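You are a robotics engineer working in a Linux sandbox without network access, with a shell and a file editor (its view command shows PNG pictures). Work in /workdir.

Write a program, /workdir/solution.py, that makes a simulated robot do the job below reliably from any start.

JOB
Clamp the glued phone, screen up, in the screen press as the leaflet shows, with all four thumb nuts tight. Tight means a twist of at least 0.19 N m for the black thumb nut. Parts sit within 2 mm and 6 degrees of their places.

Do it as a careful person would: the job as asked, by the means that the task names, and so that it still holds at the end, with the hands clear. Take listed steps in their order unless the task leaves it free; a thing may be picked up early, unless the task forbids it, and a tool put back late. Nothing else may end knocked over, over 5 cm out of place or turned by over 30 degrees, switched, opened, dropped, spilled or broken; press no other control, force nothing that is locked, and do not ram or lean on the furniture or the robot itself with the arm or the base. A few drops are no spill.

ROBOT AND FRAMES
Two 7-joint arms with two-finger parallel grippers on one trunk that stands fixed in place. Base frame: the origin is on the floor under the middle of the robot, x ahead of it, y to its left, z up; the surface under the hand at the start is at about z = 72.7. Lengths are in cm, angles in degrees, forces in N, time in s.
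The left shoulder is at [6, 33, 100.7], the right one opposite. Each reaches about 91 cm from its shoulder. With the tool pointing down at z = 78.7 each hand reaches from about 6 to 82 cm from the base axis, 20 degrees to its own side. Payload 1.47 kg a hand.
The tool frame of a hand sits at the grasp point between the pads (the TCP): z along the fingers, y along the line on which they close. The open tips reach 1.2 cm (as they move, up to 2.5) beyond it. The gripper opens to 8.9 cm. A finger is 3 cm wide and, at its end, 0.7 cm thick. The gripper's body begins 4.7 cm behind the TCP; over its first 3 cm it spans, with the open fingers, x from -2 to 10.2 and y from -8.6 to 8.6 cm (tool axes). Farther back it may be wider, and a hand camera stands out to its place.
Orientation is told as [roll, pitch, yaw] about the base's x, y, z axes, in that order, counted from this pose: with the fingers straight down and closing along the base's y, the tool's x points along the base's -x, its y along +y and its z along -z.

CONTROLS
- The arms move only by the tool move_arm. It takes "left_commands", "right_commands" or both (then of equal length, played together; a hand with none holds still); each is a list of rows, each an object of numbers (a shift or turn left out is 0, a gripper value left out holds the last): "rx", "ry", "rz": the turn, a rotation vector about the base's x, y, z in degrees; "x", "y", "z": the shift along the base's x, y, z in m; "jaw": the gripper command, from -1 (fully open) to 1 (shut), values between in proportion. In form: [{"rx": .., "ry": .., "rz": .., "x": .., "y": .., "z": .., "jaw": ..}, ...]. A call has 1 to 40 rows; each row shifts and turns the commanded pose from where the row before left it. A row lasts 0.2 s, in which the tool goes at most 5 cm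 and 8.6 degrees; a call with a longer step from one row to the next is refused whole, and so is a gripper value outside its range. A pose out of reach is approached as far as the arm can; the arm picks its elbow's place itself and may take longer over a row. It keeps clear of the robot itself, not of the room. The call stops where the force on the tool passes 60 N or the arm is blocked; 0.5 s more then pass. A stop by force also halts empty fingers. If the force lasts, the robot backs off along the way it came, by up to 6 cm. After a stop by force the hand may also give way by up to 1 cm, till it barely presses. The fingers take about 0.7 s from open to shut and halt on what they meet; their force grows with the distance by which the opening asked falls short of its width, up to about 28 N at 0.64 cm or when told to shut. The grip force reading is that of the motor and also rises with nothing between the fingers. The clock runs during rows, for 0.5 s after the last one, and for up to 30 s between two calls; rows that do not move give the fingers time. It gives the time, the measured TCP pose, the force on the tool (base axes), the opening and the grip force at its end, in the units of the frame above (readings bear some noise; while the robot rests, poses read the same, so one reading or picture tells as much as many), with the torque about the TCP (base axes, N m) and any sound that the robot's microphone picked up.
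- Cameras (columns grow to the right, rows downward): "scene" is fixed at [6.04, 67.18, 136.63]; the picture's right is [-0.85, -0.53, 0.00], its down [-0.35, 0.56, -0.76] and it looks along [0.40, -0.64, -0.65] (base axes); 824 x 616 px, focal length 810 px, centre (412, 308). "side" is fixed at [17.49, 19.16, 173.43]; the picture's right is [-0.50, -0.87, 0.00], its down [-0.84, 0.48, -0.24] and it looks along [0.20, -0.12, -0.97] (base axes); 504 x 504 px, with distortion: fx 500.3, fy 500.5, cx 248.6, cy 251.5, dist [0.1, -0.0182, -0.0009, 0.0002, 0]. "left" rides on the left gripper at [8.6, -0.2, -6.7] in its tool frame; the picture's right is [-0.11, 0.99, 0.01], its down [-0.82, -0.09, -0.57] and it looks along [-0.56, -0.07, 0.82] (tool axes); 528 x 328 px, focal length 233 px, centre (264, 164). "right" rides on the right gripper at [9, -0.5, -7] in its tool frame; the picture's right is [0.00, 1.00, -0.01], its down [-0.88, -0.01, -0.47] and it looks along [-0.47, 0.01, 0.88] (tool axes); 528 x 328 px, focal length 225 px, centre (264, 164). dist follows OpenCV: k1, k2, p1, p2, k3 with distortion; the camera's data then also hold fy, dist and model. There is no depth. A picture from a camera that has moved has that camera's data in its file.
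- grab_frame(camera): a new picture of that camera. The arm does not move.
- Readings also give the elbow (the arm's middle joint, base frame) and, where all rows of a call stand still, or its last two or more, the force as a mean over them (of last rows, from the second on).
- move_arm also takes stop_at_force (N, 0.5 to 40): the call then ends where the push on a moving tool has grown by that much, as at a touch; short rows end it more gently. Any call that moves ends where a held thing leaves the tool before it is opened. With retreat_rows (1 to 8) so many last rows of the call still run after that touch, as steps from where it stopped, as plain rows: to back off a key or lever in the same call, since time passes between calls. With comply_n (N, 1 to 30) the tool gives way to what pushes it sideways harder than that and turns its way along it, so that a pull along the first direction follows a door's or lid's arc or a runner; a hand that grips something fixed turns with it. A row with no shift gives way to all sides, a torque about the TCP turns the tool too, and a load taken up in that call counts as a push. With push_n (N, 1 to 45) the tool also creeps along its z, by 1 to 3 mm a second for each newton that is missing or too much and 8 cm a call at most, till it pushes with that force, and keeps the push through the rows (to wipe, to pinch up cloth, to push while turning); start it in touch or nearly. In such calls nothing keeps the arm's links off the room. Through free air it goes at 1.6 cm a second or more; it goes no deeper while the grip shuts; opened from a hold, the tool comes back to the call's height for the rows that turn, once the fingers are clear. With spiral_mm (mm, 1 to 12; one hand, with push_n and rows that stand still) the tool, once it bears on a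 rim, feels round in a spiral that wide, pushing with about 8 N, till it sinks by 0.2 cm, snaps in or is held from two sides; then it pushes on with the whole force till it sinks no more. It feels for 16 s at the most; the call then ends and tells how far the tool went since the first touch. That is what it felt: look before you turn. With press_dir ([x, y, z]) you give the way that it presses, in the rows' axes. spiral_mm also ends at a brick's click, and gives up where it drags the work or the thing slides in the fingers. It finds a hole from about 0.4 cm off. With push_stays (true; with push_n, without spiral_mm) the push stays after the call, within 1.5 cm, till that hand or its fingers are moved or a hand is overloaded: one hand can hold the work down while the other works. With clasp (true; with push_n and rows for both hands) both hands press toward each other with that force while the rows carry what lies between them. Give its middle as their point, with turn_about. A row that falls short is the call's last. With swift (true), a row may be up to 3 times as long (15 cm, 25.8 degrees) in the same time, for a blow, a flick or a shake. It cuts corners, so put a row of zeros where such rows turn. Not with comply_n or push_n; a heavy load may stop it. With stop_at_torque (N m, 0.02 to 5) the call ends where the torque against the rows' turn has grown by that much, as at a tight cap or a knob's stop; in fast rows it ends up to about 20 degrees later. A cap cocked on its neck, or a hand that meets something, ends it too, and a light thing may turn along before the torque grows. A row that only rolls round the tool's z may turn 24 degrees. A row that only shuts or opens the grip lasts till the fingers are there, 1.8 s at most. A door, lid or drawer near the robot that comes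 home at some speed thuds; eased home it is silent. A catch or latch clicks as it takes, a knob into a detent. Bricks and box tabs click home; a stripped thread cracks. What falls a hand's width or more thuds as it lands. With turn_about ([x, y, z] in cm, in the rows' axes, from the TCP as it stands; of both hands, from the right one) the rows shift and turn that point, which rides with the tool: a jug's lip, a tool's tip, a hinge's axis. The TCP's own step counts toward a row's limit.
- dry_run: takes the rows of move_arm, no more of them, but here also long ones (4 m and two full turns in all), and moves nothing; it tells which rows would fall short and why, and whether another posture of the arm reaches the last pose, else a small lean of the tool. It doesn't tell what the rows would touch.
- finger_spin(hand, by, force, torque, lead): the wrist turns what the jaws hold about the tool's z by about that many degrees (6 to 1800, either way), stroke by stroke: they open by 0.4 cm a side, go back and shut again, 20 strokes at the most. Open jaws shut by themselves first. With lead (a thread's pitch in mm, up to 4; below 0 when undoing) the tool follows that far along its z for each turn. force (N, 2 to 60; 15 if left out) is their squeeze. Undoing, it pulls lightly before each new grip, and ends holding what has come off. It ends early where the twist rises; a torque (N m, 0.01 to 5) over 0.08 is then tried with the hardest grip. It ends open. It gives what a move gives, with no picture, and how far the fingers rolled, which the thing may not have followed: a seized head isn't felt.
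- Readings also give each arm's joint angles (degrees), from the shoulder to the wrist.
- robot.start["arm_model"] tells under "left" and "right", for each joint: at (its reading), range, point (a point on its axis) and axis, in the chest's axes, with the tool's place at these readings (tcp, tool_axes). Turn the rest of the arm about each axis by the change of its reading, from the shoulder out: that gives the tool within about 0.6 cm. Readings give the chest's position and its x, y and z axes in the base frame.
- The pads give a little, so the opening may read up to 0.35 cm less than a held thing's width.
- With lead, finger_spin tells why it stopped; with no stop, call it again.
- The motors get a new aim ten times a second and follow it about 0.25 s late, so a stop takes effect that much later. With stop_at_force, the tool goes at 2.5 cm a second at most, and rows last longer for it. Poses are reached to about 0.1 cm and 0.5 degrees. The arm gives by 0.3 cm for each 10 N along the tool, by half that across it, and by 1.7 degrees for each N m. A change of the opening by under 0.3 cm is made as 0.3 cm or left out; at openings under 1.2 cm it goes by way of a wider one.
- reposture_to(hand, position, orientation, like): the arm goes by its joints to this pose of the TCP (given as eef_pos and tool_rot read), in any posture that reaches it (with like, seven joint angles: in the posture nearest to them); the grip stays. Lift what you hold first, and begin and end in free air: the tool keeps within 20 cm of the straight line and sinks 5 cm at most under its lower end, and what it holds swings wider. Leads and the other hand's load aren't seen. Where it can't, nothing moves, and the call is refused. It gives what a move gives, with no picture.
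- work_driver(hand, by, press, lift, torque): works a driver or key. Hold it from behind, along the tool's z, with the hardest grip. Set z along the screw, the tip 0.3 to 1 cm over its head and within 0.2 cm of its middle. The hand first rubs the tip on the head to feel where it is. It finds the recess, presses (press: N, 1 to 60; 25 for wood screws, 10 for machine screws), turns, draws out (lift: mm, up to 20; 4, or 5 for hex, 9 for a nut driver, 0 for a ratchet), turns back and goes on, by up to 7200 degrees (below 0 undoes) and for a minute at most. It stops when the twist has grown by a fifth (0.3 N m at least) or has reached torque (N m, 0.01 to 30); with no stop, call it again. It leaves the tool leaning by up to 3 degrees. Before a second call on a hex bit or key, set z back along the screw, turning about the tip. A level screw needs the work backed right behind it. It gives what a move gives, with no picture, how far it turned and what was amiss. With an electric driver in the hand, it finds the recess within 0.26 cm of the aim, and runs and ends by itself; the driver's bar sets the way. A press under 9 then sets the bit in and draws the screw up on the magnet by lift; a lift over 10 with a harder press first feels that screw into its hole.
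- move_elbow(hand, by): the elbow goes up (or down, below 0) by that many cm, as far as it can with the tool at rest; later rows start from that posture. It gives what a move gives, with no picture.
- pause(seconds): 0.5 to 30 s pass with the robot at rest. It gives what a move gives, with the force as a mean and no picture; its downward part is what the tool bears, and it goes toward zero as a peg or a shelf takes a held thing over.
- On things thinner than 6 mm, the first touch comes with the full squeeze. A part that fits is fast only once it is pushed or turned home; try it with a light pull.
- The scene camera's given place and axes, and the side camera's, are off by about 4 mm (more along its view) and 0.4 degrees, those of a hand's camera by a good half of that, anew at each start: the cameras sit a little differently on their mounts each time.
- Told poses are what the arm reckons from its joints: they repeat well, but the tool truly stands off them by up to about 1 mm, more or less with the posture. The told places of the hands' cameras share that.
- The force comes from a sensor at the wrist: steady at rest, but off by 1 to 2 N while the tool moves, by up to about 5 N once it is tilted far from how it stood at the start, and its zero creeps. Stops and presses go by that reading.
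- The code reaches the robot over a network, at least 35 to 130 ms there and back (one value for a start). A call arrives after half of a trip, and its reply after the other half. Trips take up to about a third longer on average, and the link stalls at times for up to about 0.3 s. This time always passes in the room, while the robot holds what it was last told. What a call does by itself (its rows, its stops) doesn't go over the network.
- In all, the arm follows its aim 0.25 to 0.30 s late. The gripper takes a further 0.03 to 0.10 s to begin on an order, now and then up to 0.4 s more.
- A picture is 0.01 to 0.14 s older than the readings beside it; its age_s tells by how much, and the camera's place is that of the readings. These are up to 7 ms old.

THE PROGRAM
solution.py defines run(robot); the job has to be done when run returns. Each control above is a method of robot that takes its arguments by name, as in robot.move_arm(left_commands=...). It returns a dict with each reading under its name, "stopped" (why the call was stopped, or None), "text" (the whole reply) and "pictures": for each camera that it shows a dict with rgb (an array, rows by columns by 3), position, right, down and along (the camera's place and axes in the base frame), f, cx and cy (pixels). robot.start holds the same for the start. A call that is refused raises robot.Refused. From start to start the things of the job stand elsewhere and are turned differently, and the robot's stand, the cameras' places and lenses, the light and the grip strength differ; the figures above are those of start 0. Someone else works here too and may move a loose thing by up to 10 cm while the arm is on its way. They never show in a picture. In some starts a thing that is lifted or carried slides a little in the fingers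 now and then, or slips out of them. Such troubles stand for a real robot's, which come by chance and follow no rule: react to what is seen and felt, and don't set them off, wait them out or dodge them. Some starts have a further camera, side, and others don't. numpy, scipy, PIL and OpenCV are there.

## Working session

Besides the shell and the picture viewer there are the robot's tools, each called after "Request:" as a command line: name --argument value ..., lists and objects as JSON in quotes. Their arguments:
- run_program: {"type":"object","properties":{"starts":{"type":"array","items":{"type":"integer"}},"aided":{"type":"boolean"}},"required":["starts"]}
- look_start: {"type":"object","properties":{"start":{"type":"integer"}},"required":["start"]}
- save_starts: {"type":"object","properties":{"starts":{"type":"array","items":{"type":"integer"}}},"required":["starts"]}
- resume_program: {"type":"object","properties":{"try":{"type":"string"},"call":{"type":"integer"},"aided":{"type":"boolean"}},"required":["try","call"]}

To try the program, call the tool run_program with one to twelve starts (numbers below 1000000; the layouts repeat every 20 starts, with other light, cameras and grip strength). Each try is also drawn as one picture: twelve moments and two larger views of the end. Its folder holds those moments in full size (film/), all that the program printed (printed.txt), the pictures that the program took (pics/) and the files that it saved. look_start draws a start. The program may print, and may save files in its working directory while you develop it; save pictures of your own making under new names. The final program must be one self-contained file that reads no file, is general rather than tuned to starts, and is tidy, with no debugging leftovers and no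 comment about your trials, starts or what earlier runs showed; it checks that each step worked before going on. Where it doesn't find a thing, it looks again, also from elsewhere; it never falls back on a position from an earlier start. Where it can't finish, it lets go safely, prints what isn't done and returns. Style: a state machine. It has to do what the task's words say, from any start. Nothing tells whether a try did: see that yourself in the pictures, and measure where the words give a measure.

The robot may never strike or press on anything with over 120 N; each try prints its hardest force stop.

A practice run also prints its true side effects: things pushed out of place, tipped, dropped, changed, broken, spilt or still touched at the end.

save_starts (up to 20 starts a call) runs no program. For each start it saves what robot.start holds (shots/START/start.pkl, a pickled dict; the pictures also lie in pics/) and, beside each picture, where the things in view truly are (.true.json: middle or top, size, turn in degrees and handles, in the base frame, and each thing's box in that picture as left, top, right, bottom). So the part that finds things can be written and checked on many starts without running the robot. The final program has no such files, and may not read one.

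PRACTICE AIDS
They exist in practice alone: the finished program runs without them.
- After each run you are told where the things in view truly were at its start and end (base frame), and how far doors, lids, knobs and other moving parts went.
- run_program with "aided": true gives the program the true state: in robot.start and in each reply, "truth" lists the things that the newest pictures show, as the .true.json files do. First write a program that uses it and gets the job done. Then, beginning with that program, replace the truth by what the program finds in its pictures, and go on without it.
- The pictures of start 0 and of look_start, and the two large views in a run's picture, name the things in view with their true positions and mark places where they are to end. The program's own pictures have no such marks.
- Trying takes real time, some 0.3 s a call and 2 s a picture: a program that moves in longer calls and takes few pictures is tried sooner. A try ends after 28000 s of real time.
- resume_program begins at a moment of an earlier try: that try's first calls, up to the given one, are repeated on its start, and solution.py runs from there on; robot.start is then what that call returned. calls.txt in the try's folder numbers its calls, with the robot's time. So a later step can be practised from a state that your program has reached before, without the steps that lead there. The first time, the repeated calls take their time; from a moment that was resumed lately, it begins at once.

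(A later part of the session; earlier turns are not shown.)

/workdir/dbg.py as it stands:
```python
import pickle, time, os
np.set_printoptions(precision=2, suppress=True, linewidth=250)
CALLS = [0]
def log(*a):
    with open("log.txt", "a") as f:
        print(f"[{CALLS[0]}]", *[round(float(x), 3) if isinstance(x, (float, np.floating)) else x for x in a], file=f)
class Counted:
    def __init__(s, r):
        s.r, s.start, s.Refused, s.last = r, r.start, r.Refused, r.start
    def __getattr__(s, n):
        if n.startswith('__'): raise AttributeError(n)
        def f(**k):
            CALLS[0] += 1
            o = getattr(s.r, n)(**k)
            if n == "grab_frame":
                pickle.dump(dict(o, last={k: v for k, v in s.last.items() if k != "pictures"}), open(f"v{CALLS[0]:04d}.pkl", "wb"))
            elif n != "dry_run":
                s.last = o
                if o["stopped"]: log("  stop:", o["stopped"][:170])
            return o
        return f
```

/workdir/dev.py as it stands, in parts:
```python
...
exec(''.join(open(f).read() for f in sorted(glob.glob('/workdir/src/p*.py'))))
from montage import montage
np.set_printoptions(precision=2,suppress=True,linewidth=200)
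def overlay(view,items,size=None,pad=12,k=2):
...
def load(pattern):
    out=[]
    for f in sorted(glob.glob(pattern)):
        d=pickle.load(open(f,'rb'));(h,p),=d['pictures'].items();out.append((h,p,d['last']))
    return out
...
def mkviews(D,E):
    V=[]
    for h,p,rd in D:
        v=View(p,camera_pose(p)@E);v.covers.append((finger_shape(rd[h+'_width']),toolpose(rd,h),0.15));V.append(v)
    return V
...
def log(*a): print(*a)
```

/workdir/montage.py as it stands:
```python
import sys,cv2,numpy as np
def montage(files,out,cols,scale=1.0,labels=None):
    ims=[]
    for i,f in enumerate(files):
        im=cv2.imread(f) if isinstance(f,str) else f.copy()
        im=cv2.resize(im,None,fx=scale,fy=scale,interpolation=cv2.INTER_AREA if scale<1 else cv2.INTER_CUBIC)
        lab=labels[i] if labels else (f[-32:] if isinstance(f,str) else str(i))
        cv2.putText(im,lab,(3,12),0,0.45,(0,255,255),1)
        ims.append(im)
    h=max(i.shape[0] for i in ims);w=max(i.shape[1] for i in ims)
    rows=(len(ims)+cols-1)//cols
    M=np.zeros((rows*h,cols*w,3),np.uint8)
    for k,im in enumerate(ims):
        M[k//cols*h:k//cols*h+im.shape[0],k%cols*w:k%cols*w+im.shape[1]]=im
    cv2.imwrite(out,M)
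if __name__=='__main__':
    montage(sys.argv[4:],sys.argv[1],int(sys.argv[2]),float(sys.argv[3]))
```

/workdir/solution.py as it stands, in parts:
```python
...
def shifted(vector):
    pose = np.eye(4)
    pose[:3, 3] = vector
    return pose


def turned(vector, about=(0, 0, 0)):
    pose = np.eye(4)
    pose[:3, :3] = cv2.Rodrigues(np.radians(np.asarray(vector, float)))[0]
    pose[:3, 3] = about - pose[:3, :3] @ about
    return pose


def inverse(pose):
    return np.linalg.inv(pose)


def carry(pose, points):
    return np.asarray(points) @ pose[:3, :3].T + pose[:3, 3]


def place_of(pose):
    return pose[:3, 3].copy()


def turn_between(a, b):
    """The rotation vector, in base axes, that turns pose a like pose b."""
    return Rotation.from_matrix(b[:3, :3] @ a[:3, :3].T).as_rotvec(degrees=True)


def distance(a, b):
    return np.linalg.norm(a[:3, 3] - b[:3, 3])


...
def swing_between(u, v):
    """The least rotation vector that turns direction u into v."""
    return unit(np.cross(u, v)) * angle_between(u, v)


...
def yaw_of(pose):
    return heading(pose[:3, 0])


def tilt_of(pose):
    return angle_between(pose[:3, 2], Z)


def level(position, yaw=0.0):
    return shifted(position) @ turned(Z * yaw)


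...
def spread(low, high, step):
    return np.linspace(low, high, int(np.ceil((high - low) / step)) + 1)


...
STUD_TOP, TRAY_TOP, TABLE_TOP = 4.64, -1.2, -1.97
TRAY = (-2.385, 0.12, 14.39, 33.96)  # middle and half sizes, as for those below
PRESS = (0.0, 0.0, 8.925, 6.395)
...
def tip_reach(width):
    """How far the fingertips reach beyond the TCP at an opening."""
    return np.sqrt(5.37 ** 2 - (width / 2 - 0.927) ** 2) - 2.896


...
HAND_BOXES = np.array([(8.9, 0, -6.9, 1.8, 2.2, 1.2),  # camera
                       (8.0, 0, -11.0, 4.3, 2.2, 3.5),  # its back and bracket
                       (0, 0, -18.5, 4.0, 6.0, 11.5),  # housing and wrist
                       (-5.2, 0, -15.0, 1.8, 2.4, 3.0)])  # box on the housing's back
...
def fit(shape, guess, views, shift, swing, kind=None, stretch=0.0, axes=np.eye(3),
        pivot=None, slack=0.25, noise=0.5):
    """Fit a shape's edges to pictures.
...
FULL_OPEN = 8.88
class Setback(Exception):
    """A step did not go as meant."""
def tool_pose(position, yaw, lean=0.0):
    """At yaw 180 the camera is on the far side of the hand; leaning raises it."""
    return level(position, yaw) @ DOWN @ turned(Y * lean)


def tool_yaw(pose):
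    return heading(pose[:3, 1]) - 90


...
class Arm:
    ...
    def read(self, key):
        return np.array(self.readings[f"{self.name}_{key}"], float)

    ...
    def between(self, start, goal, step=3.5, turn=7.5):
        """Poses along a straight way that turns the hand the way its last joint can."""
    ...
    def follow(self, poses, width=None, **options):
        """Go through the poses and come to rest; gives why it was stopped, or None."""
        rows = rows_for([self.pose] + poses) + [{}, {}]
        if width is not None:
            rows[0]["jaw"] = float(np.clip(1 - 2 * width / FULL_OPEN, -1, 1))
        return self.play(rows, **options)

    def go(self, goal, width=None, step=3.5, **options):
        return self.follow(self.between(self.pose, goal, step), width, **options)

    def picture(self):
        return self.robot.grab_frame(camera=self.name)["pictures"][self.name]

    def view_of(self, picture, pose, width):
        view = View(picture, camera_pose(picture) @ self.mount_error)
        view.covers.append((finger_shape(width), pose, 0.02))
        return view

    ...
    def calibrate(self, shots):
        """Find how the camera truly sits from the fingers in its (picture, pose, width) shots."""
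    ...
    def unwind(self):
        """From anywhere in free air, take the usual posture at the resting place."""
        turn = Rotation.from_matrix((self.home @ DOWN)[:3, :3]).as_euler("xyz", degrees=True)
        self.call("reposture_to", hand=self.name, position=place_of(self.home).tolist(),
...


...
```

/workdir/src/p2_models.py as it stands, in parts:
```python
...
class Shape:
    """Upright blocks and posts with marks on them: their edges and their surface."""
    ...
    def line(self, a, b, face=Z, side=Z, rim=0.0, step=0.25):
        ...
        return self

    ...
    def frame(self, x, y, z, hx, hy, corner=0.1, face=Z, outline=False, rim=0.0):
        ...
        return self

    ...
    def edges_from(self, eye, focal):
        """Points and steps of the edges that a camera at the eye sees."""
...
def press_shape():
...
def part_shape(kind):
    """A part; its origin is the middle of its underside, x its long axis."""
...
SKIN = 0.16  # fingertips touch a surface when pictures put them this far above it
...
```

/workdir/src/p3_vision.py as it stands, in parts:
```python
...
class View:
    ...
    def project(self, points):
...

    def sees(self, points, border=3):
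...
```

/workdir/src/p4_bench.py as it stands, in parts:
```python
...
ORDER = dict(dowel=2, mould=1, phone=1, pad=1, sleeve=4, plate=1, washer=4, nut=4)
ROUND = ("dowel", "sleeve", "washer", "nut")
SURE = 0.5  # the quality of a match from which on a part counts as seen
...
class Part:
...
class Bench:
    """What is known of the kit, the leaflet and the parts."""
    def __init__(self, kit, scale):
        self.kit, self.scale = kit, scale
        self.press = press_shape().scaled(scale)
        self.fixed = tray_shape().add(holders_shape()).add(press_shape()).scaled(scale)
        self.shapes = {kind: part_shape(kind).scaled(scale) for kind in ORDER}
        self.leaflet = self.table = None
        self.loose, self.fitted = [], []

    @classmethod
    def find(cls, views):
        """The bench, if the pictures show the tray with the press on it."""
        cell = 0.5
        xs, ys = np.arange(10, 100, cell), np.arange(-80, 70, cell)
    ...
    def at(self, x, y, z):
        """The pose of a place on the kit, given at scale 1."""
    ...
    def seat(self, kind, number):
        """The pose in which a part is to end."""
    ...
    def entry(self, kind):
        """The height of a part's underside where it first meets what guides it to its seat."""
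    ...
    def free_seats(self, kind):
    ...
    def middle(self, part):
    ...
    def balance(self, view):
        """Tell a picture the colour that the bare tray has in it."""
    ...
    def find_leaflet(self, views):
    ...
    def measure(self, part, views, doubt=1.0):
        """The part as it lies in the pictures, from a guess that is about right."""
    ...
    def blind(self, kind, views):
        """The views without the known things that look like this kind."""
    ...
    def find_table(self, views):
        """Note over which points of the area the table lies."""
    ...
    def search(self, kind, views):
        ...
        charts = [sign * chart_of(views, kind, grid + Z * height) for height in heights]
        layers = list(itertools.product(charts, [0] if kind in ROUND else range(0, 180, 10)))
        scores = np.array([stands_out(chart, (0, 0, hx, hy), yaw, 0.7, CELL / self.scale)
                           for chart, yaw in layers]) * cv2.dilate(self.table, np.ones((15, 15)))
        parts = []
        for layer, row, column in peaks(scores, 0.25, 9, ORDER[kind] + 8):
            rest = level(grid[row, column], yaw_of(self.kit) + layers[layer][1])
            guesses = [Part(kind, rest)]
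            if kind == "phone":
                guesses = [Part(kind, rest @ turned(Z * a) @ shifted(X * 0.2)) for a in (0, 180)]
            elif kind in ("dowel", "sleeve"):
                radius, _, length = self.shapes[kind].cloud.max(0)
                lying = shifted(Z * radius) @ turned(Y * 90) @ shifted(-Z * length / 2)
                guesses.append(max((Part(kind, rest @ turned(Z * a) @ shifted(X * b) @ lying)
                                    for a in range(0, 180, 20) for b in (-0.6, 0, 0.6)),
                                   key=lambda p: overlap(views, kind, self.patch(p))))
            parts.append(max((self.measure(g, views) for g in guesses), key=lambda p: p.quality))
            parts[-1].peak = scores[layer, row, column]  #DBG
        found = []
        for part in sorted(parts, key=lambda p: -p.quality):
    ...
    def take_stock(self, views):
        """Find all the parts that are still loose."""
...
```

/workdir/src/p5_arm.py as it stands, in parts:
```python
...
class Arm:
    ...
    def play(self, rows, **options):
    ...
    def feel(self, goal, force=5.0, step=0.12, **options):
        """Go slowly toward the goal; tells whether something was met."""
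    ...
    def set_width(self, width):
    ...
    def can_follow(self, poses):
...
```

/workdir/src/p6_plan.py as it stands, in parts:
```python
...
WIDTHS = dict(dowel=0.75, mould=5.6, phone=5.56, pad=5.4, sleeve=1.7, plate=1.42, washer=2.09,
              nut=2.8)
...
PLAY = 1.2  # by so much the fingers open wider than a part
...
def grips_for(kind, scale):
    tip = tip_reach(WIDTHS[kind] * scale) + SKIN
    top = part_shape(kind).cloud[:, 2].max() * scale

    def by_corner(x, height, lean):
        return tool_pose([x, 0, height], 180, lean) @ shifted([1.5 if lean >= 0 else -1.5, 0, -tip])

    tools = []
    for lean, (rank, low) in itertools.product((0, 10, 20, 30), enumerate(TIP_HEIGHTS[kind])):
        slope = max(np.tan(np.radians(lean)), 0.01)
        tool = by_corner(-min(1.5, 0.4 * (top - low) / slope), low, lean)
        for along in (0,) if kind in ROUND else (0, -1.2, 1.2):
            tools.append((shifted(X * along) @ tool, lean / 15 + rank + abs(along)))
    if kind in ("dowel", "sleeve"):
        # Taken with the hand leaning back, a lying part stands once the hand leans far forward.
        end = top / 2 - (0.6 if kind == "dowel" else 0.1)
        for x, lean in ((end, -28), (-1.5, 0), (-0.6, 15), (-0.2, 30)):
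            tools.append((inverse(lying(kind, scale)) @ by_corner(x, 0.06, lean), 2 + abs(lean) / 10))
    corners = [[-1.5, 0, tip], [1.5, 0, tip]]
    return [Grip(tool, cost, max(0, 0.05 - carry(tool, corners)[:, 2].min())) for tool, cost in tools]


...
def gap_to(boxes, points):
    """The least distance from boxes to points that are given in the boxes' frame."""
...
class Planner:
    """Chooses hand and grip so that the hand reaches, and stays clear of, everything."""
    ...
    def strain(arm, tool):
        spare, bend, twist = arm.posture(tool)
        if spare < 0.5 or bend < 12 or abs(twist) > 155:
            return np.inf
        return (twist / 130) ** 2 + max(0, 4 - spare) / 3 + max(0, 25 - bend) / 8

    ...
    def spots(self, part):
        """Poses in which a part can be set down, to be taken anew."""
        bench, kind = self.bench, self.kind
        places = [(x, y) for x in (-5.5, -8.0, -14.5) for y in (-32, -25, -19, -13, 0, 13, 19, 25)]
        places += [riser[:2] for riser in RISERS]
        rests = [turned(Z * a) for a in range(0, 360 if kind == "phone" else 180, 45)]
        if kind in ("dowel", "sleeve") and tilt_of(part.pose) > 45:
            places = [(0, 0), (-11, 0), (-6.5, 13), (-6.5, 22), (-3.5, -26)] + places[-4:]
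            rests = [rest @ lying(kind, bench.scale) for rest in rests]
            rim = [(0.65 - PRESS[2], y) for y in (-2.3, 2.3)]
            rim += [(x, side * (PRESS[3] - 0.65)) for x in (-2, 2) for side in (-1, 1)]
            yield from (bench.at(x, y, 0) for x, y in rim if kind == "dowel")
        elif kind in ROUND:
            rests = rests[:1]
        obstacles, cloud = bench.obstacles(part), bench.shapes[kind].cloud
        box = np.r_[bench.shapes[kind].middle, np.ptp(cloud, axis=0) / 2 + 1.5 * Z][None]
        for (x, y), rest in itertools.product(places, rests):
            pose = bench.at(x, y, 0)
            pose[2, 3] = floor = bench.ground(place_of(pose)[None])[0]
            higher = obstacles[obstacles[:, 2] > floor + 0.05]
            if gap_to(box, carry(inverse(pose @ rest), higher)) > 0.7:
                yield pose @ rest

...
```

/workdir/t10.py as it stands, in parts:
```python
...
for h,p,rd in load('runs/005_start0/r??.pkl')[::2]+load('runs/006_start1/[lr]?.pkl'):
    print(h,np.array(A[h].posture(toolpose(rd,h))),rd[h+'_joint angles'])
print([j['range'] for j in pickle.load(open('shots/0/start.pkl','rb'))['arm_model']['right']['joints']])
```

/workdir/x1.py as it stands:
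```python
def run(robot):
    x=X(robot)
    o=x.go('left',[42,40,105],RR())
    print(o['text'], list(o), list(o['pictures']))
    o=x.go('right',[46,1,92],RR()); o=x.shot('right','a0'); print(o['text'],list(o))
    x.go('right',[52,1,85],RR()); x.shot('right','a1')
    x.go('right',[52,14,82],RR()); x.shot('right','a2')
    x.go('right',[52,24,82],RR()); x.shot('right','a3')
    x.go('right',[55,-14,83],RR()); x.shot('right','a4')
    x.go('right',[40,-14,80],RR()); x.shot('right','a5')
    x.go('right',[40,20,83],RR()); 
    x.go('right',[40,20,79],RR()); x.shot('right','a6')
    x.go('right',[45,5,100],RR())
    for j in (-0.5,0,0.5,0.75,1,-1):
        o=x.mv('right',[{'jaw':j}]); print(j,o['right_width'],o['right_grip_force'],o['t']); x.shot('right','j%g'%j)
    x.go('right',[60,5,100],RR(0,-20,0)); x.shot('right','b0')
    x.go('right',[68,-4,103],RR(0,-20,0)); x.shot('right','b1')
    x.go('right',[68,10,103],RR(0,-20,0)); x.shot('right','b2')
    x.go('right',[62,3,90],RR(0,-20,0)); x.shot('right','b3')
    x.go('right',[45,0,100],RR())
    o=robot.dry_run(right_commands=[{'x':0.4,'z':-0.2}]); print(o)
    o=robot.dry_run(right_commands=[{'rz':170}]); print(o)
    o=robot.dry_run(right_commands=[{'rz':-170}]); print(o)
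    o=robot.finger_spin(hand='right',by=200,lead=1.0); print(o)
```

```bash
cd /workdir; python - <<'EOF'
p='src/p6_plan.py';s=open(p).read()
s=s.replace('''    if kind in ("dowel", "sleeve"):
        # Taken''','''    if kind == "phone":
        tools += [(turned(Z * 180) @ tool, cost) for tool, cost in tools]
    if kind in ("dowel", "sleeve"):
        # Taken''')
s=s.replace('end = top / 2 - (0.6 if kind == "dowel" else 0.1)','end = (2.2 if kind == "dowel" else 1.75) - top / 2')
s=s.replace('''        if spare < 0.5 or bend < 12 or abs(twist) > 155:
            return np.inf
        return (twist / 130) ** 2 + max(0, 4 - spare) / 3 + max(0, 25 - bend) / 8''','''        across = -arm.side * tool[1, 3]
        if spare < 0.5 or not 12 < bend < 115 or abs(twist) > 166 or across > 26:
            return np.inf
        return ((twist / 130) ** 2 + max(0, abs(twist) - 145) / 8 + max(0, 4 - spare) / 3
                + max(0, 25 - bend) / 8 + max(0, across - 5) / 10)''')
s=s.replace('''            rim = [(0.65 - PRESS[2], y) for y in (-2.3, 2.3)]
            rim += [(x, side * (PRESS[3] - 0.65)) for x in (-2, 2) for side in (-1, 1)]
            yield from (bench.at(x, y, 0) for x, y in rim if kind == "dowel")
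''','''            if kind == "dowel":  # by a rim, since the fingers that stand it up reach below it
                for side in (-1, 1):
                    yield bench.at(0.7 - PRESS[2], 2.3 * side, 0)
                    yield bench.at(0, side * (PRESS[3] - 0.7), 0)
                    for x in (-10, -6, 2):
                        yield bench.at(x, TRAY[1] + side * (TRAY[3] - 0.7), TRAY_TOP)
''')
open(p,'w').write(s)
EOF
cat > src/p7_job.py <<'EOF'
# ---------------------------------------------------------------- the job

class State(Enum):
    SURVEY = auto()
    CHOOSE = auto()
    SEARCH = auto()
    PICK = auto()
    SET_ASIDE = auto()
    INSERT = auto()
    TIGHTEN = auto()
    CHECK = auto()
    RECOVER = auto()
    FINISH = auto()
    END = auto()


class Job:
    """A state machine: each state is the method of its name, which gives the next state."""

    def __init__(self, robot):
        self.robot = robot
        self.arms = [Arm(robot, "left"), Arm(robot, "right")]
        self.arm = self.arms[0]  # the one at work; the other rests
        self.bench = self.move = None
        self.held = None  # the pose of the part in the hand, in the tool frame
        self.setbacks = 0  # since the last part was fitted

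    def run(self, state=State.SURVEY):
        while state is not State.END:
            log("STATE", state.name); checkpoint(self, state)  #DBG
            try:
                state = getattr(self, state.name.lower())()
            except (Setback, self.robot.Refused) as trouble:
                print(f"{state.name.lower()}: {trouble}")
                log("SETBACK", trouble)  #DBG
                self.setbacks += 1
                state = (State.END if state is State.FINISH else
                         State.RECOVER if self.setbacks < MAX_SETBACKS else State.FINISH)

    # ------------------------------------------------------------ means

    @property
    def kind(self):
        """The kind of part that the leaflet calls for next."""
        return next((kind for kind in ORDER if self.bench.free_seats(kind)), None)

    def aloft(self, pose):
        """The pose, raised till hand and part pass over the studs."""
        return shifted(Z * max(0, self.bench.kit[2, 3] + 10.5 - pose[2, 3])) @ pose

    def route(self, arm, start, goal):
        """Poses from the start to above the goal, over the kit and clear of the leaflet."""
        for back in (0, 7, 14):
            stops = [start, self.aloft(start), self.aloft(goal)]
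            if back:
                stops[2:2] = [shifted(-X * back) @ stop for stop in stops[1:]]
            poses = [pose for a, b in zip(stops, stops[1:]) for pose in arm.between(a, b)]
            gaps = [gap_to(HAND_BOXES, carry(inverse(pose), self.bench.leaflet)) for pose in poses]
            if min(gaps) > min(2.0, gaps[0] - 0.1, gaps[-1] - 0.1):
                break
        return poses

    def travel(self, goal, width=None):
        stopped = self.arm.follow(self.route(self.arm, self.arm.pose, goal), width)
        self.arrive(self.aloft(goal), stopped)

    def approach(self, goal, width=None):
        """Go straight to a pose among the things, with nothing to be touched on the way."""
        self.arrive(goal, self.arm.go(goal, width, step=0.4, stop_at_force=5))

    def arrive(self, goal, stopped):
        pose = self.arm.pose
        if stopped or distance(pose, goal) > 0.6 or np.linalg.norm(turn_between(pose, goal)) > 3:
            log("short", place_of(pose), place_of(goal), turn_between(pose, goal), self.arm.read("joint angles"))  #DBG
            raise Setback(stopped or "the hand fell short")

    def use(self, arm):
        if arm is not self.arm:
            self.travel(self.arm.home)
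            self.arm = arm

    def look(self):
        return self.bench.balance(self.arm.look())

    def overview(self, arm, offset=0.0):
        """Pictures of this arm's half of the bench, from above."""
        self.use(arm)
        views = []
        for x, y in ((-16, 4), (-16, 26), (2, 24), (2, 4)):
            camera = place_of(self.bench.at(x + offset, (y + offset) * arm.side, 27))
            camera[1] = arm.side * max(arm.side * camera[1], -12)
            poses = [tool_pose(camera + X * dx, yaw, lean) @ shifted([-9, 0, 7]) for dx in (0, 4, -4, 8, -8)
                     for lean in (22, 12, 32, 0) for yaw in (180, 180 - 35 * arm.side)]
            pose = next((pose for pose in poses if Planner.strain(arm, pose) < 2.0), None)
            if pose is not None:
                self.travel(pose, FULL_OPEN)
                views.append(self.look())
        return views

    def sight_kit(self, view, near):
        """The kit's pose as the picture shows it about a place on it."""
        bench = self.bench
        view = copy.copy(view)
        view.covers = view.covers + [(bench.shapes[p.kind], p.pose, 0.05) for p in bench.fitted + bench.loose]
        if self.held is not None:
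            view.covers.append((bench.shapes[self.move.part.kind], self.arm.pose @ self.held, 0.15))
        shape = bench.press if distance(near, bench.kit) < 11 else bench.fixed
        found = fit(shape, bench.kit, [view], (0.2, 0.2, 0.05), (0.2, 0.2, 0.4), pivot=place_of(near))
        log("kit", carry(found.pose @ inverse(bench.kit), place_of(near)) - place_of(near), turn_between(bench.kit, found.pose), found.score, round(found.length))  #DBG
        if found.score < 0.55:
            raise Setback("the press is not to be made out")
        return found.pose

    def sight_held(self, view):
        """Measure how the part sits in the hand."""
        tool, kind = self.arm.pose, self.move.part.kind
        fits = [fit(self.bench.shapes[kind], tool @ self.held, [view], shift, swing, kind, axes=tool[:3, :3])
                for shift, swing in (((0.12, 0.06, 0.08), (0.7, 1.0, 1.0)), ((0.5, 0.06, 0.4), (1.5, 6.0, 1.5)))]
        for f in fits: log("held", place_of(inverse(tool) @ f.pose) - place_of(self.held), turn_between(self.held, inverse(tool) @ f.pose), f.score, round(f.length))  #DBG
        found = fits[1] if fits[1].score > fits[0].score + 0.08 else fits[0]
        self.held = inverse(tool) @ found.pose

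    def tool_for(self, goal):
        """The tool's pose that brings the held part to a pose."""
        part = self.arm.pose @ self.held
        turn = (swing_between(part[:3, 2], goal[:3, 2]) if self.move.part.kind in ROUND
                else turn_between(part, goal))
        return shifted(place_of(goal) - place_of(part)) @ turned(turn, place_of(part)) @ self.arm.pose

    def line_up(self, goal, height):
        """Bring the held part so high above its goal; gives the tool's pose for the goal."""
        for _ in range(4):
            view = self.look()
            self.sight_held(view)
            seen = self.sight_kit(view, goal) @ inverse(self.bench.kit)
            aim = shifted(carry(seen, place_of(goal))) @ turned(Z * yaw_of(seen)) @ shifted(-place_of(goal)) @ goal
            tool = self.tool_for(aim)
            hover = shifted(Z * height) @ tool
            log("line", place_of(hover) - place_of(self.arm.pose), turn_between(self.arm.pose, hover))  #DBG
            if distance(hover, self.arm.pose) < 0.25 and np.linalg.norm(turn_between(hover, self.arm.pose)) < 2:
                break
            self.approach(shifted(Z * max(0, self.arm.pose[2, 3] - hover[2, 3] - 1)) @ hover)
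            self.approach(hover)
        return tool

    def release(self):
        self.arm.set_width(WIDTHS[self.move.part.kind] * self.bench.scale + PLAY - 0.3)
        self.held = None

    # ------------------------------------------------------------ states

    def survey(self):
        """Calibrate the cameras, find the kit and the leaflet, and feel how high the press is."""
        for arm in self.arms:
            way = place_of(arm.home) - 7 * arm.side * Y - place_of(arm.pose)
            arm.follow([shifted(way * s) @ arm.pose for s in spread(0, 1, 4 / (1 + np.linalg.norm(way)))[1:]])
        for arm in self.arms:
            arm.unwind()
        views = []
        for arm in self.arms:
            shots = []
            for x, y, lean, width in ((56, 26, 25, FULL_OPEN), (58, 8, 30, 1.2), (50, 2, 15, 4.0), (46, 16, 10, 6.5)):
                arm.go(tool_pose([x, y * arm.side, 103], 180, lean), width)
                shots.append((arm.picture(), arm.pose, arm.width))
            arm.go(arm.home)
            arm.calibrate(shots)
            views += [arm.view_of(*shot) for shot in shots]
        bench = Bench.find(views)
        if bench is None or not bench.find_leaflet(views[1::4]):
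            raise Setback("the press or its leaflet is not to be seen")
        self.bench = bench
        log("bench", place_of(bench.kit), yaw_of(bench.kit), bench.scale)  #DBG
        bench.find_table([bench.balance(view) for view in views])

        tip = shifted([1.5, 0, -tip_reach(1.2) - SKIN])
        self.arm, touch = min(((arm, tool_pose(place_of(bench.at(-3, 0, 0)), 180 + yaw_of(bench.kit), lean) @ tip)
                               for arm in self.arms for lean in (0, 15, 30)), key=lambda way: Planner.strain(*way))
        self.travel(touch, 6.5)
        views = [self.look()]
        self.approach(shifted(Z * 1.2) @ touch, 1.2)
        if not self.arm.feel(shifted(-Z * 1.2) @ touch, 3, 0.07):
            raise Setback("the press is not to be felt")
        bench.kit[2, 3] = (self.arm.pose @ inverse(tip))[2, 3]
        self.travel(shifted([-2, 0, 12]) @ touch, FULL_OPEN)
        views.append(self.look())
        found = fit(bench.press, bench.kit, views, (0.3, 0.3, 0), (0.2, 0.2, 0.5), stretch=0.02, pivot=place_of(bench.kit))
        bench.set_kit(level(place_of(found.pose), yaw_of(found.pose)), bench.scale * found.scale)
        log("bench", place_of(bench.kit), yaw_of(bench.kit), bench.scale, found.score)  #DBG
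        return State.SEARCH

    def search(self):
        """Look over the whole bench, each time from other places."""
        offset = (0, -4, 4)[self.setbacks % 3]
        arms = sorted(self.arms, key=lambda arm: arm is not self.arm)
        self.bench.take_stock([view for arm in arms for view in self.overview(arm, offset)])
        return State.CHOOSE

    def choose(self):
        """Decide which part goes next, with which hand and grip."""
        if self.kind is None:
            return State.FINISH
        planner = Planner(self.bench, self.arms, self.kind)
        parts = [part for part in self.bench.loose if part.kind == self.kind]
        for relays in range(3):
            moves = [move for part in parts for move in planner.moves(part, relays)]
            for move in sorted(moves, key=lambda move: move.cost)[:8]:
                self.use(move.arm)
                poses = (self.route(move.arm, move.arm.pose, move.pick) + [move.pick] * 3
                         + self.route(move.arm, move.pick, move.place) + [move.place])
                if move.arm.can_follow(poses):
                    self.move = move
                    log("MOVE", self.kind, move.arm.name, move.cost, "relays", relays, self.bench.middle(move.part), "yaw/lean", np.array([tool_yaw(move.pick) % 360, np.degrees(np.arcsin(move.pick[2, 0])), tool_yaw(move.place) % 360, np.degrees(np.arcsin(move.place[2, 0]))]), "seat", move.seat, place_of(move.place))  #DBG
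                    return State.PICK
        raise Setback(f"no {self.kind} is within reach" if parts else f"no {self.kind} is to be seen")

    def pick(self):
        arm, bench, move = self.arm, self.bench, self.move
        part, width = move.part, WIDTHS[move.part.kind] * bench.scale
        grasp = inverse(part.pose) @ move.pick
        upright = turned(Y * max(0, -np.degrees(np.arcsin(move.pick[2, 0]))))
        self.travel(move.pick @ upright, min(width + 3, FULL_OPEN))
        views = []
        for doubt, height in ((2.0, 3.0), (0.7, None)):
            views.append(self.look())
            seen = bench.measure(part, bench.blind(part.kind, views), doubt)
            latest = bench.measure(seen, bench.blind(part.kind, views[-1:]), 0.3)
            log("seen", bench.middle(seen) - bench.middle(part), tilt_of(seen.pose), np.array(seen.detail), bench.middle(latest) - bench.middle(seen), latest.quality)  #DBG
            if latest.quality < SURE:
                raise Setback(f"the {part.kind} is not where it was seen")
            part.pose = seen.pose
            if height:
                self.approach(shifted(Z * height) @ part.pose @ grasp @ upright)
        tool = part.pose @ grasp
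        self.approach(shifted(Z * 2.5) @ tool, width + PLAY)
        arm.feel(tool, 4, 0.25)
        log("down", place_of(arm.pose) - place_of(tool))  #DBG
        if distance(arm.pose, tool) > 0.3:
            raise Setback(f"something is in the way of the fingers at the {part.kind}")
        arm.set_width(max(width - (0.4 if part.kind == "pad" else 0.9), 0))
        log("grip", arm.width - width, arm.read("grip_force"), arm.read("force"))  #DBG
        if not -0.45 < arm.width - width < 0.2:
            raise Setback(f"the fingers did not get the {part.kind}")
        self.held = inverse(arm.pose) @ part.pose
        bench.loose.remove(part)
        arm.go(shifted(Z * 1.5) @ arm.pose, step=0.4)
        return State.SET_ASIDE if move.seat is None else State.INSERT

    def goal_of(self, move):
        return move.place @ inverse(move.grip.tool)

    def set_aside(self):
        move = self.move
        goal = self.goal_of(move)
        self.travel(move.place)
        tool = self.line_up(goal, 1.2)
        self.approach(shifted(Z * 0.5) @ tool)
        self.arm.feel(shifted(-Z * 0.5) @ tool, 3, 0.06)
        log("aside", place_of(self.arm.pose) - place_of(tool))  #DBG
        self.release()
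        self.bench.loose.append(Part(move.part.kind, goal))
        self.arm.go(shifted(Z * 3) @ self.arm.pose, step=0.6)
        return State.CHOOSE

    def insert(self):
        arm, bench, move = self.arm, self.bench, self.move
        kind, goal = move.part.kind, self.goal_of(move)
        self.travel(move.place)
        depth = bench.entry(kind) - goal[2, 3]
        tool = self.line_up(goal, depth + 0.8)
        for height in (0.5, 0.3):
            self.approach(shifted(Z * (depth + height)) @ tool)
            log("hover", place_of(arm.pose) - place_of(tool) - Z * depth)  #DBG
        arm.feel(shifted(-Z * 0.3) @ tool, 6)
        log("sunk", place_of(arm.pose) - place_of(tool), "depth", depth, arm.read("force"))  #DBG
        if kind == "nut":
            return State.TIGHTEN
        if arm.pose[2, 3] - tool[2, 3] > 0.4:
            return State.END
        self.release()
        bench.fitted.append(Part(kind, bench.seat(kind, move.seat), seat=move.seat))
        arm.go(shifted(Z * 3) @ arm.pose, step=0.6)
        return State.CHECK

    def check(self):
        self.travel(self.arm.pose, FULL_OPEN)
        self.look()
        self.setbacks = 0
        return State.CHOOSE

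    def tighten(self):
        return State.END

    def recover(self):
        return State.END

    def finish(self):
        return State.END


MAX_SETBACKS = 8


def run(robot):
    robot = Counted(robot)  #DBG
    if RESUME: return resume(robot)  #DBG
    Job(robot).run()
EOF
python - <<'EOF'
p='/workdir/src/p4_bench.py';s=open(p).read()
s=s.replace('''        self.kit, self.scale = kit, scale
''','''        self.leaflet = self.table = None
        self.loose, self.fitted = [], []
        self.set_kit(kit, scale)

    def set_kit(self, kit, scale):
        self.kit, self.scale = kit, scale
''').replace('''for kind in ORDER}
        self.leaflet = self.table = None
        self.loose, self.fitted = [], []
''','''for kind in ORDER}
''')
open(p,'w').write(s)
EOF
cat >> dbg.py <<'EOF'
RESUME = None
def checkpoint(job, state):
    r = job.robot
    for o in [job] + job.arms: o.robot = None
    for a in job.arms: a.readings = {k: v for k, v in a.readings.items() if k != "pictures"}
    class P(pickle.Pickler):
        def persistent_id(s, o):
            return o.__name__ if isinstance(o, type) and globals().get(o.__name__) is o else None
    P(open(f"c{CALLS[0]:04d}_{state.name}.pkl", "wb")).dump((job, state.name, CALLS[0]))
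    for o in [job] + job.arms: o.robot = r
def unpickle(f):
    class U(pickle.Unpickler):
        def persistent_load(s, n): return globals()[n]
    return U(open(f, "rb")).load()
def restore(robot):
    job, state, CALLS[0] = unpickle(RESUME)
    for o in [job] + job.arms: o.robot = robot
    for a in job.arms: a.readings = robot.start if "left_eef_pos" in robot.start else a.readings
    return job, State[state]
def resume(robot):
    job, state = restore(robot)
    job.run(state)
EOF
cat > build.sh <<'EOF'
#!/bin/bash
# [R=checkpoint] build.sh [extra.py] : debug build
cd /workdir
cat src/p1*.py dbg.py src/p[2-9]*.py $1 > solution.py
if [ -n "$R" ]; then sed -i "s#^RESUME = None#RESUME = '/workdir/$(ls $R | tail -1)'#" solution.py; fi
python -m py_compile solution.py
EOF
python - <<'EOF'
s=open('/workdir/dev.py').read()
s=s.replace("from montage import montage","exec(open('/workdir/dbg.py').read())\nfrom montage import montage")
open('/workdir/dev.py','w').write(s)
EOF
./build.sh
```

```text
(no output)
```

Request:
run_program --starts '[0]'

```text
start 0: the program ran to its end; ended at 123 s after 63 calls; force stops 0; side effects: sp dowel0 is still touched; picture: runs/009_start0/film.png
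truly, at the start (base frame, cm): brass dowel middle [40.8, 18.8, 74.8], turned 30.0 degrees; brass dowel middle [33.8, -16.8, 74.8], turned -158.0 degrees; blue mould middle [52.1, 14.2, 74.7], turned -86.0 degrees; glued phone middle [51.9, 22.0, 74.7], turned 90.0 degrees; foam pad middle [51.0, 30.6, 74.6], turned -90.0 degrees; clear pressure plate middle [54.8, -14.7, 75.7], turned 90.0 degrees; red stop sleeve middle [31.2, 4.5, 73.7], turned 5.0 degrees; white washer middle [42.0, -9.9, 74.5], turned 89.0 degrees; red stop sleeve middle [35.5, 20.7, 74.4], turned -158.0 degrees; white washer middle [41.9, -15.8, 74.5], turned 88.0 degrees; red stop sleeve middle [34.5, 37.0, 73.7], turned -9.0 degrees; white washer middle [41.8, -21.8, 74.5], turned -89.0 degrees; red stop sleeve middle [33.8, 28.3, 74.4], turned -11.0 degrees; white washer middle [41.8, -27.9, 74.5], turned -99.0 degrees; black thumb nut middle [33.8, -11.4, 74.2], turned -125.0 degrees; black thumb nut middle [46.8, -27.5, 74.2], turned 166.0 degrees
truly, at the end (base frame, cm): brass dowel middle [42.8, 0.6, 76.0], turned -15.0 degrees; brass dowel middle [33.8, -16.8, 74.8], turned -158.0 degrees; blue mould middle [52.1, 14.2, 74.7], turned -86.0 degrees; glued phone middle [51.9, 22.0, 74.7], turned 90.0 degrees; foam pad middle [51.0, 30.6, 74.6], turned -90.0 degrees; clear pressure plate middle [54.8, -14.7, 75.7], turned 90.0 degrees; red stop sleeve middle [31.2, 4.5, 73.7], turned 5.0 degrees; white washer middle [42.0, -9.9, 74.5], turned 89.0 degrees; red stop sleeve middle [35.5, 20.7, 74.4], turned -158.0 degrees; white washer middle [41.9, -15.8, 74.5], turned 88.0 degrees; red stop sleeve middle [34.5, 37.0, 73.7], turned -9.0 degrees; white washer middle [41.8, -21.8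, 74.5], turned -89.0 degrees; red stop sleeve middle [33.8, 28.3, 74.4], turned -11.0 degrees; white washer middle [41.8, -27.9, 74.5], turned -99.0 degrees; black thumb nut middle [33.8, -11.4, 74.2], turned -125.0 degrees; black thumb nut middle [46.8, -27.5, 74.2], turned 166.0 degrees
```

```bash
cd /workdir; cut -c1-230 runs/009_start0/log.txt; cat > last.py <<'EOF'
import sys,glob,pickle,cv2
from montage import montage
d=sys.argv[1];F=sorted(glob.glob(f'runs/{d}/v*.pkl'))
if len(sys.argv)>3 or int(sys.argv[2])>0: F=[f for f in F if str(int(f[-8:-4])) in sys.argv[2:]]
else: F=F[int(sys.argv[2]):]
montage([list(pickle.load(open(f,'rb'))['pictures'].values())[0]['rgb'][...,::-1] for f in F],'tmp/m.png',2 if len(F)<5 else 3,1.4 if len(F)<3 else 1.0,[f[-8:-4] for f in F])
EOF
python last.py 009_start0 -4
```

```text
[0] STATE SURVEY
[13] mount left [ 0.05 -0.01  0.11] [ 0.03 -0.02 -0.07] 0.956
[22] mount right [-0.05 -0.1   0.17] [0.06 0.02 0.01] 0.932
[22] bench [49.86  0.47 74.24] -0.289 1.015
[26]   stop: stopped in row 16 (left hand): the force on the tool changed by as much as was asked; the commanded pose now lies on the row's line, as far along as the tool got
[28] bench [49.9   0.51 74.68] -0.302 0.996 0.955
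[28] STATE SEARCH
[45] stock mould [52.21 14.27 74.48] t3 q0.72
[45] stock phone [51.95 22.   74.63] t0 q0.88
[45] stock pad [51.09 30.48 74.51] t1 q0.93
[45] stock nut [ 46.97 -27.52  74.33] t1 q1.00 [ 33.82 -11.5   74.15] t1 q0.88 [ 32.75 -35.43  73.6 ] t2 q0.75 [31.17 -1.05 73.31] t1 q0.71
[45] stock plate [ 54.97 -14.68  74.65] t1 q0.81
[45] stock sleeve [35.53 20.7  74.23] t0 q0.97 [34.53 37.07 73.47] t0 q0.94 [31.21  4.44 73.49] t0 q0.93 [33.83 28.35 74.24] t0 q0.91
[45] stock washer [ 41.98 -27.99  74.53] t0 q0.80 [ 41.98 -21.95  74.52] t0 q0.67 [42.07 -9.97 74.35] t0 q0.67 [ 42.06 -15.91  74.39] t1 q0.63
[45] stock dowel [40.83 18.8  74.66] t0 q0.92 [ 33.84 -16.92  74.67] t0 q0.87
[45] STATE CHOOSE
[47] MOVE dowel left 0.024 relays 0 [40.83 18.8  74.66] yaw/lean [164.7   0.  119.7   0. ] seat 1 [42.94  0.54 77.54]
[47] STATE PICK
[49] seen [ 0.03  0.02 -0.01] 0.0 [1.   0.72] [-0.    0.   -0.01] 1.0
[51] seen [-0.01 -0.01 -0.02] 0.0 [1.   0.75] [-0.01 -0.   -0.01] 1.0
[53] down [-0.04  0.   -0.04]
[54] grip 0.003 27.7 [-0.1  0.2  0.2]
[55] STATE INSERT
[57] held [-0.07 -0.01  0.01] [-0.39 -0.31  0.01] 0.928 66
[57] held [-0.16  0.01  0.12] [-1.08  0.61  0.04] 0.961 66
[57] kit [-0.06 -0.   -0.07] [ 0.15 -0.09 -0.16] 0.943 913
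[57] line [-0.09 -0.04 -6.05] [ 0.43  0.03 -0.  ]
[60] held [ 0.06  0.02 -0.02] [-0.4   0.54  0.01] 0.885 69
[60] held [ 0.13  0.02 -0.07] [-0.48  0.77  0.01] 0.904 67
[60] kit [-0.09  0.05 -0.11] [ 0.36 -0.14 -0.45] 0.823 769
[60] line [ 0.07  0.04 -0.03] [0.32 0.09 0.  ]
[61] hover [0.02 0.01 0.55]
[62] hover [-0.01 -0.04  0.22]
[63]   stop: stopped in row 7 (left hand): the force on the tool changed by as much as was asked; the commanded pose now lies on the row's line, as far along as the tool got
[63] sunk [ 0.04 -0.05  0.82] depth 0.846 [ 0.1 -0.1  0.4]
```

View /workdir/tmp/m.png

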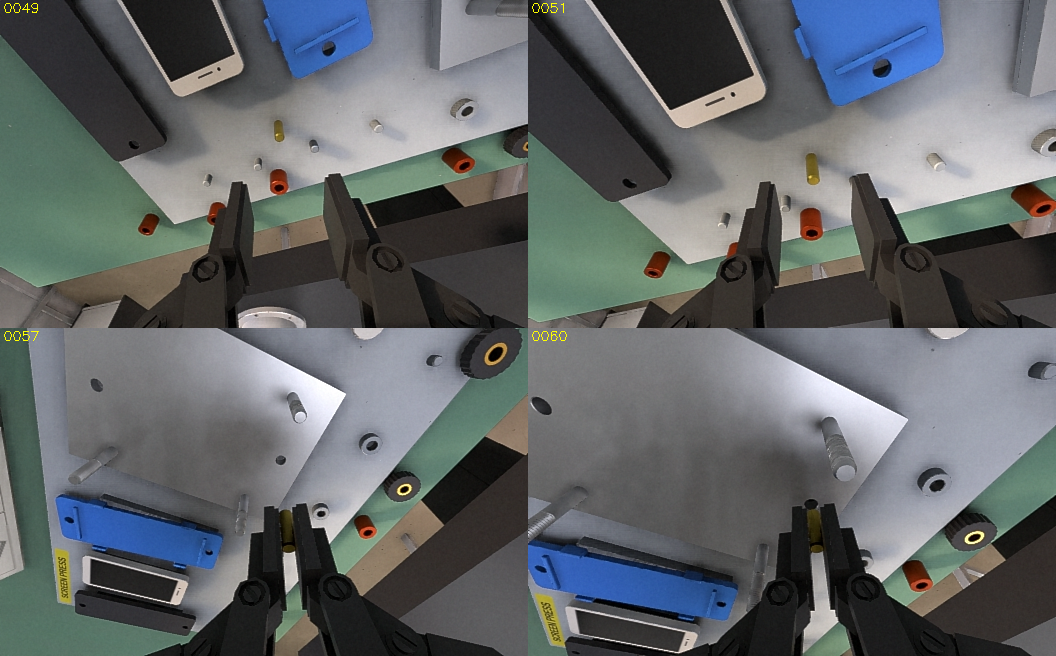

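```bash
cd /workdir; cat >> dev.py <<'EOF'
def ckpt(run,call):
    f=[f for f in sorted(glob.glob(f'runs/{run}/c[0-9]*.pkl')) if int(os.path.basename(f)[1:5])<=call][-1]
    return unpickle(f)[0]
def viewat(job,run,call):
    (h,p,rd),=load(f'runs/{run}/v{call:04d}.pkl');a=job.arms[h=='right'];a.readings=rd;job.arm=a
    return job.bench.balance(a.view_of(p,a.pose,a.width))
def zoom(v,items,centre,half=30,k=8):
    u=np.clip(v.project(np.array([centre]))[0].round().astype(int),half,v.size-half);im=cv2.resize(v.image[u[1]-half:u[1]+half,u[0]-half:u[0]+half,::-1].astype(np.uint8),None,fx=k,fy=k,interpolation=cv2.INTER_CUBIC)
    for j,(S,P) in enumerate(items):
        e=carry(P,S.edges_from((inverse(P)@v.pose)[:3,3],v.focal)[:,:3])
        for w in (v.project(e[v.sees(e)])-u+half+.5)*k: cv2.circle(im,(int(w[0]),int(w[1])),1,[(0,255,255),(255,0,255),(0,255,0)][j%3],-1)
    return im
EOF
cat > t14.py <<'EOF'
from dev import *
J=ckpt('009_start0',57);ims=[]
for c in(57,60):
    v=viewat(J,'009_start0',c);J.sight_held(v);g=J.goal_of(J.move);K=J.sight_kit(v,g);P=J.arm.pose@J.held
    ims.append(zoom(v,[(J.bench.shapes['dowel'],P),(J.bench.press,K)],place_of(P),34))
ims.append(overlay(v,[(J.bench.press,K)],544))
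montage(ims,'tmp/m.png',3)
EOF
python t14.py
cat > x6.py <<'EOF'
def run(robot):
    robot=Counted(robot);job,_=restore(robot);a=job.arm;p0=a.pose
    a.play([{}]*5,push_n=15,spiral_mm=3);print(a.readings['text'][:900]);print(place_of(a.pose)-place_of(p0));a.picture()
EOF
R='runs/009_start0/c0055*' ./build.sh x6.py
```

```text
held [-0.07 -0.01  0.01] [-0.39 -0.31  0.01] 0.9280420189844983 66
held [-0.16  0.01  0.12] [-1.08  0.61  0.04] 0.9607733695100991 66
kit [-0.06 -0.   -0.07] [ 0.15 -0.09 -0.16] 0.9426485937091126 913
held [ 0.06  0.02 -0.02] [-0.4   0.54  0.01] 0.885173229680138 69
held [ 0.13  0.02 -0.07] [-0.48  0.77  0.01] 0.904277069385839 67
kit [-0.09  0.05 -0.11] [ 0.36 -0.14 -0.45] 0.822598720279371 769
```

Request:
resume_program --try "009_start0" --call 63

```text
start 0: the program ran to its end; ended at 131 s after 2 calls; force stops 0; side effects: sp dowel0 is still touched; picture: runs/010_start0/film.png
truly, at the start (base frame, cm): brass dowel middle [40.8, 18.8, 74.8], turned 30.0 degrees; brass dowel middle [33.8, -16.8, 74.8], turned -158.0 degrees; blue mould middle [52.1, 14.2, 74.7], turned -86.0 degrees; glued phone middle [51.9, 22.0, 74.7], turned 90.0 degrees; foam pad middle [51.0, 30.6, 74.6], turned -90.0 degrees; clear pressure plate middle [54.8, -14.7, 75.7], turned 90.0 degrees; red stop sleeve middle [31.2, 4.5, 73.7], turned 5.0 degrees; white washer middle [42.0, -9.9, 74.5], turned 89.0 degrees; red stop sleeve middle [35.5, 20.7, 74.4], turned -158.0 degrees; white washer middle [41.9, -15.8, 74.5], turned 88.0 degrees; red stop sleeve middle [34.5, 37.0, 73.7], turned -9.0 degrees; white washer middle [41.8, -21.8, 74.5], turned -89.0 degrees; red stop sleeve middle [33.8, 28.3, 74.4], turned -11.0 degrees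; white washer middle [41.8, -27.9, 74.5], turned -99.0 degrees; black thumb nut middle [33.8, -11.4, 74.2], turned -125.0 degrees; black thumb nut middle [46.8, -27.5, 74.2], turned 166.0 degrees
truly, at the end (base frame, cm): brass dowel middle [42.9, 0.5, 75.8], turned -15.0 degrees; brass dowel middle [33.8, -16.8, 74.8], turned -158.0 degrees; blue mould middle [52.1, 14.2, 74.7], turned -86.0 degrees; glued phone middle [51.9, 22.0, 74.7], turned 90.0 degrees; foam pad middle [51.0, 30.6, 74.6], turned -90.0 degrees; clear pressure plate middle [54.8, -14.7, 75.7], turned 90.0 degrees; red stop sleeve middle [31.2, 4.5, 73.7], turned 5.0 degrees; white washer middle [42.0, -9.9, 74.5], turned 89.0 degrees; red stop sleeve middle [35.5, 20.7, 74.4], turned -158.0 degrees; white washer middle [41.9, -15.8, 74.5], turned 88.0 degrees; red stop sleeve middle [34.5, 37.0, 73.7], turned -9.0 degrees; white washer middle [41.8, -21.8, 74.5], turned -89.0 degrees; red stop sleeve middle [33.8, 28.3, 74.4], turned -11.0 degrees; white washer middle [41.8, -27.9, 74.5], turned -99.0 degrees; black thumb nut middle [33.8, -11.4, 74.2], turned -125.0 degrees; black thumb nut middle [46.8, -27.5, 74.2], turned 166.0 degrees
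t: 131.2
left_eef_pos: [42.98, 0.34, 77.92]
left_tool_rot: [-0.2, -1.6, 119.5]
left_force: [0.0, -0.2, 0.3]
left_mean force: [-0.07, -0.97, 8.33]
left_ft_torque: [-0.04, 0.02, -0.01]
left_width: 0.75
left_grip_force: 28.3
left_joint angles: [25.8, 23.0, 16.1, 121.5, -11.2, 38.2, -10.8]
left_elbow: [19.92, 24.7, 125.7]
right_eef_pos: [37.96, -43.97, 106.01]
right_tool_rot: [-0.2, 0.1, -179.9]
right_force: [0.0, 0.2, -0.1]
right_mean force: [-0.07, 0.11, -0.03]
right_ft_torque: [-0.03, 0.0, -0.02]
right_width: 8.85
right_grip_force: 0.1
right_joint angles: [-25.0, -27.7, 4.6, 127.8, 2.4, 79.8, -21.4]
right_elbow: [-2.0, -28.78, 129.11]
left joints allow a turn about the tool's z of: [200.0, -230.0]
the left tool went since the first touch: [0.15, -0.16, -0.3]
chest position: [0.01, -0.0, 100.68]
chest axes: [[1.0, 0.0, 0.0], [0.0, 1.0, 0.0], [0.0, 0.0, 1.0]]
stopped in row 5 (left hand): i
[ 0.13 -0.17 -0.28]
```

View /workdir/tmp/m.png

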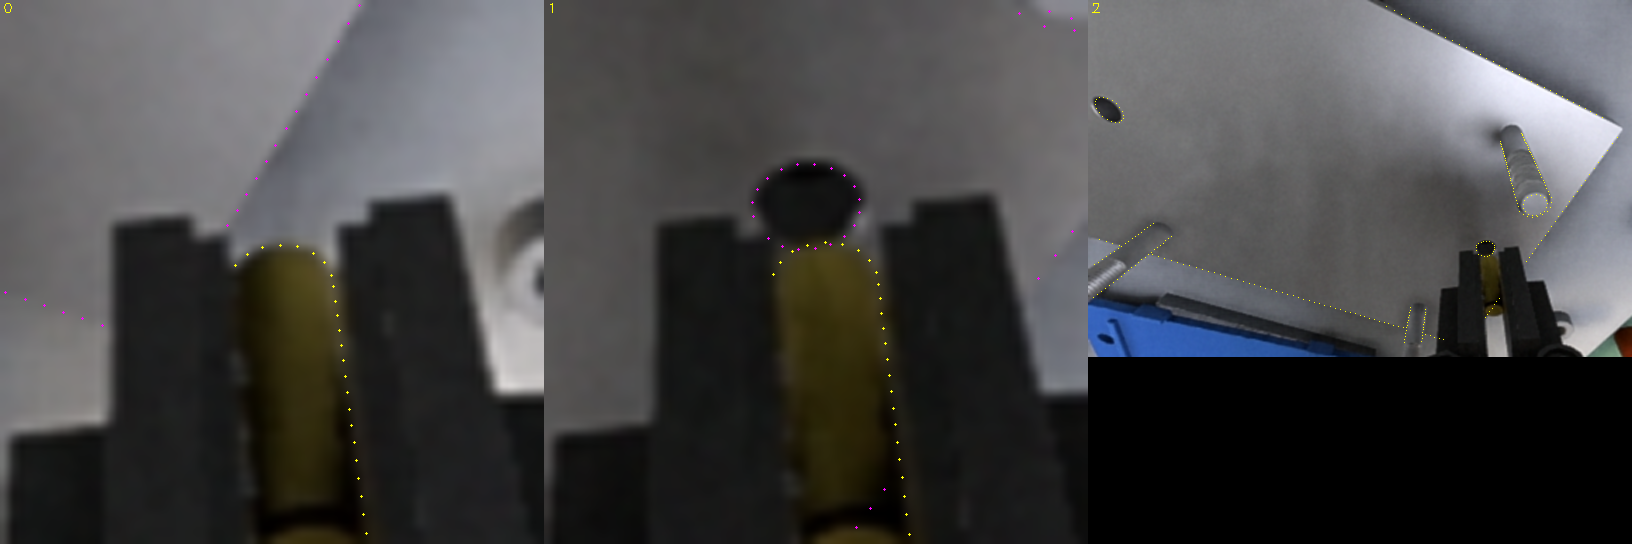

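```bash
cd /workdir; grep stop runs/010_start0/log.txt; cat > t8.py <<'EOF'
from dev import *
J=ckpt('009_start0',57)
W=[]
for c,a in zip('lr',J.arms):
  D=load(f'runs/005_start0/{c}??.pkl');V=mkviews(D,a.mount_error);K=level([49.84,.4,74.68],-.1);P=press_shape()
  for v in V:
    f=fit(P,K,[v],.15,(.3,.3,.3))
    if f.score>.88 and f.length>600:
        w=copy.copy(v);w.pose=inverse(f.pose)@v.pose;w.covers=[(s,inverse(f.pose)@p,m) for s,p,m in v.covers];W.append(w)
print(len(W))
for z0 in(-1.15,-1.35):
    f=fit(Shape().frame(0,0,z0,*PRESS[2:],.1,-Z,True),np.eye(4),W,(0,0,.1),0,pivot=np.zeros(3),slack=.1);print('press foot',z0+f.pose[2,3],f.score,f.length)
for nm,a,b in(('front',(-16.77,-9,-1.25),(-16.77,9,-1.25)),('back',(12,-9,-1.25),(12,9,-1.25))):
    f=fit(Shape().line(a,b),np.eye(4),W,(.2,0,.2),0,pivot=np.zeros(3),slack=.1);print('tray',nm,a+place_of(f.pose),f.score,f.length)
for k,G in(('washer',level([-7.8,-10.45,-.5])),('washer',level([-7.8,-16.4,-.5])),('mould',level([2.2,13.8,-.5],4)),('plate',level([5.1,-15.1,-.5])),('phone',level([2,21.6,-.5],180)),('nut',level([-16,-12,-1.25])),('sleeve',level([-18.7,4,-2]))):
    f=fit(part_shape(k),G,W,.15,(0,0,.5),stretch=.02,slack=.2);print(k,place_of(f.pose),round(f.scale,3),round(f.score,2),round(f.length))
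EOF
python t8.py
```

```text
[56]   stop: stopped in row 5 (left hand): it sank and bears again, or is held from two sides; the commanded pose is now the measured one
34
press foot -1.2179452166729892 0.8379545770861441 2626.954081606834
press foot -1.2281615591317958 0.8393834217423086 2626.24247935112
tray front [-16.95  -9.    -1.4 ] 0.998794054625741 2075.6326561210262
tray back [12.15 -9.   -1.44] 0.9856094890002296 4940.228692713089
washer [ -7.84 -10.52  -0.52] 0.964 0.88 2540
washer [ -7.82 -16.48  -0.57] 0.988 0.88 2636
mould [ 2.22 13.8  -0.54] 1.005 0.9 16138
plate [  5.16 -15.2   -0.58] 1.003 0.89 15027
phone [ 1.94 21.68 -0.58] 1.005 0.99 13263
nut [-16.03 -12.08  -1.34] 1.002 1.0 1588
sleeve [-18.75   3.89  -2.09] 0.988 0.96 1183
```

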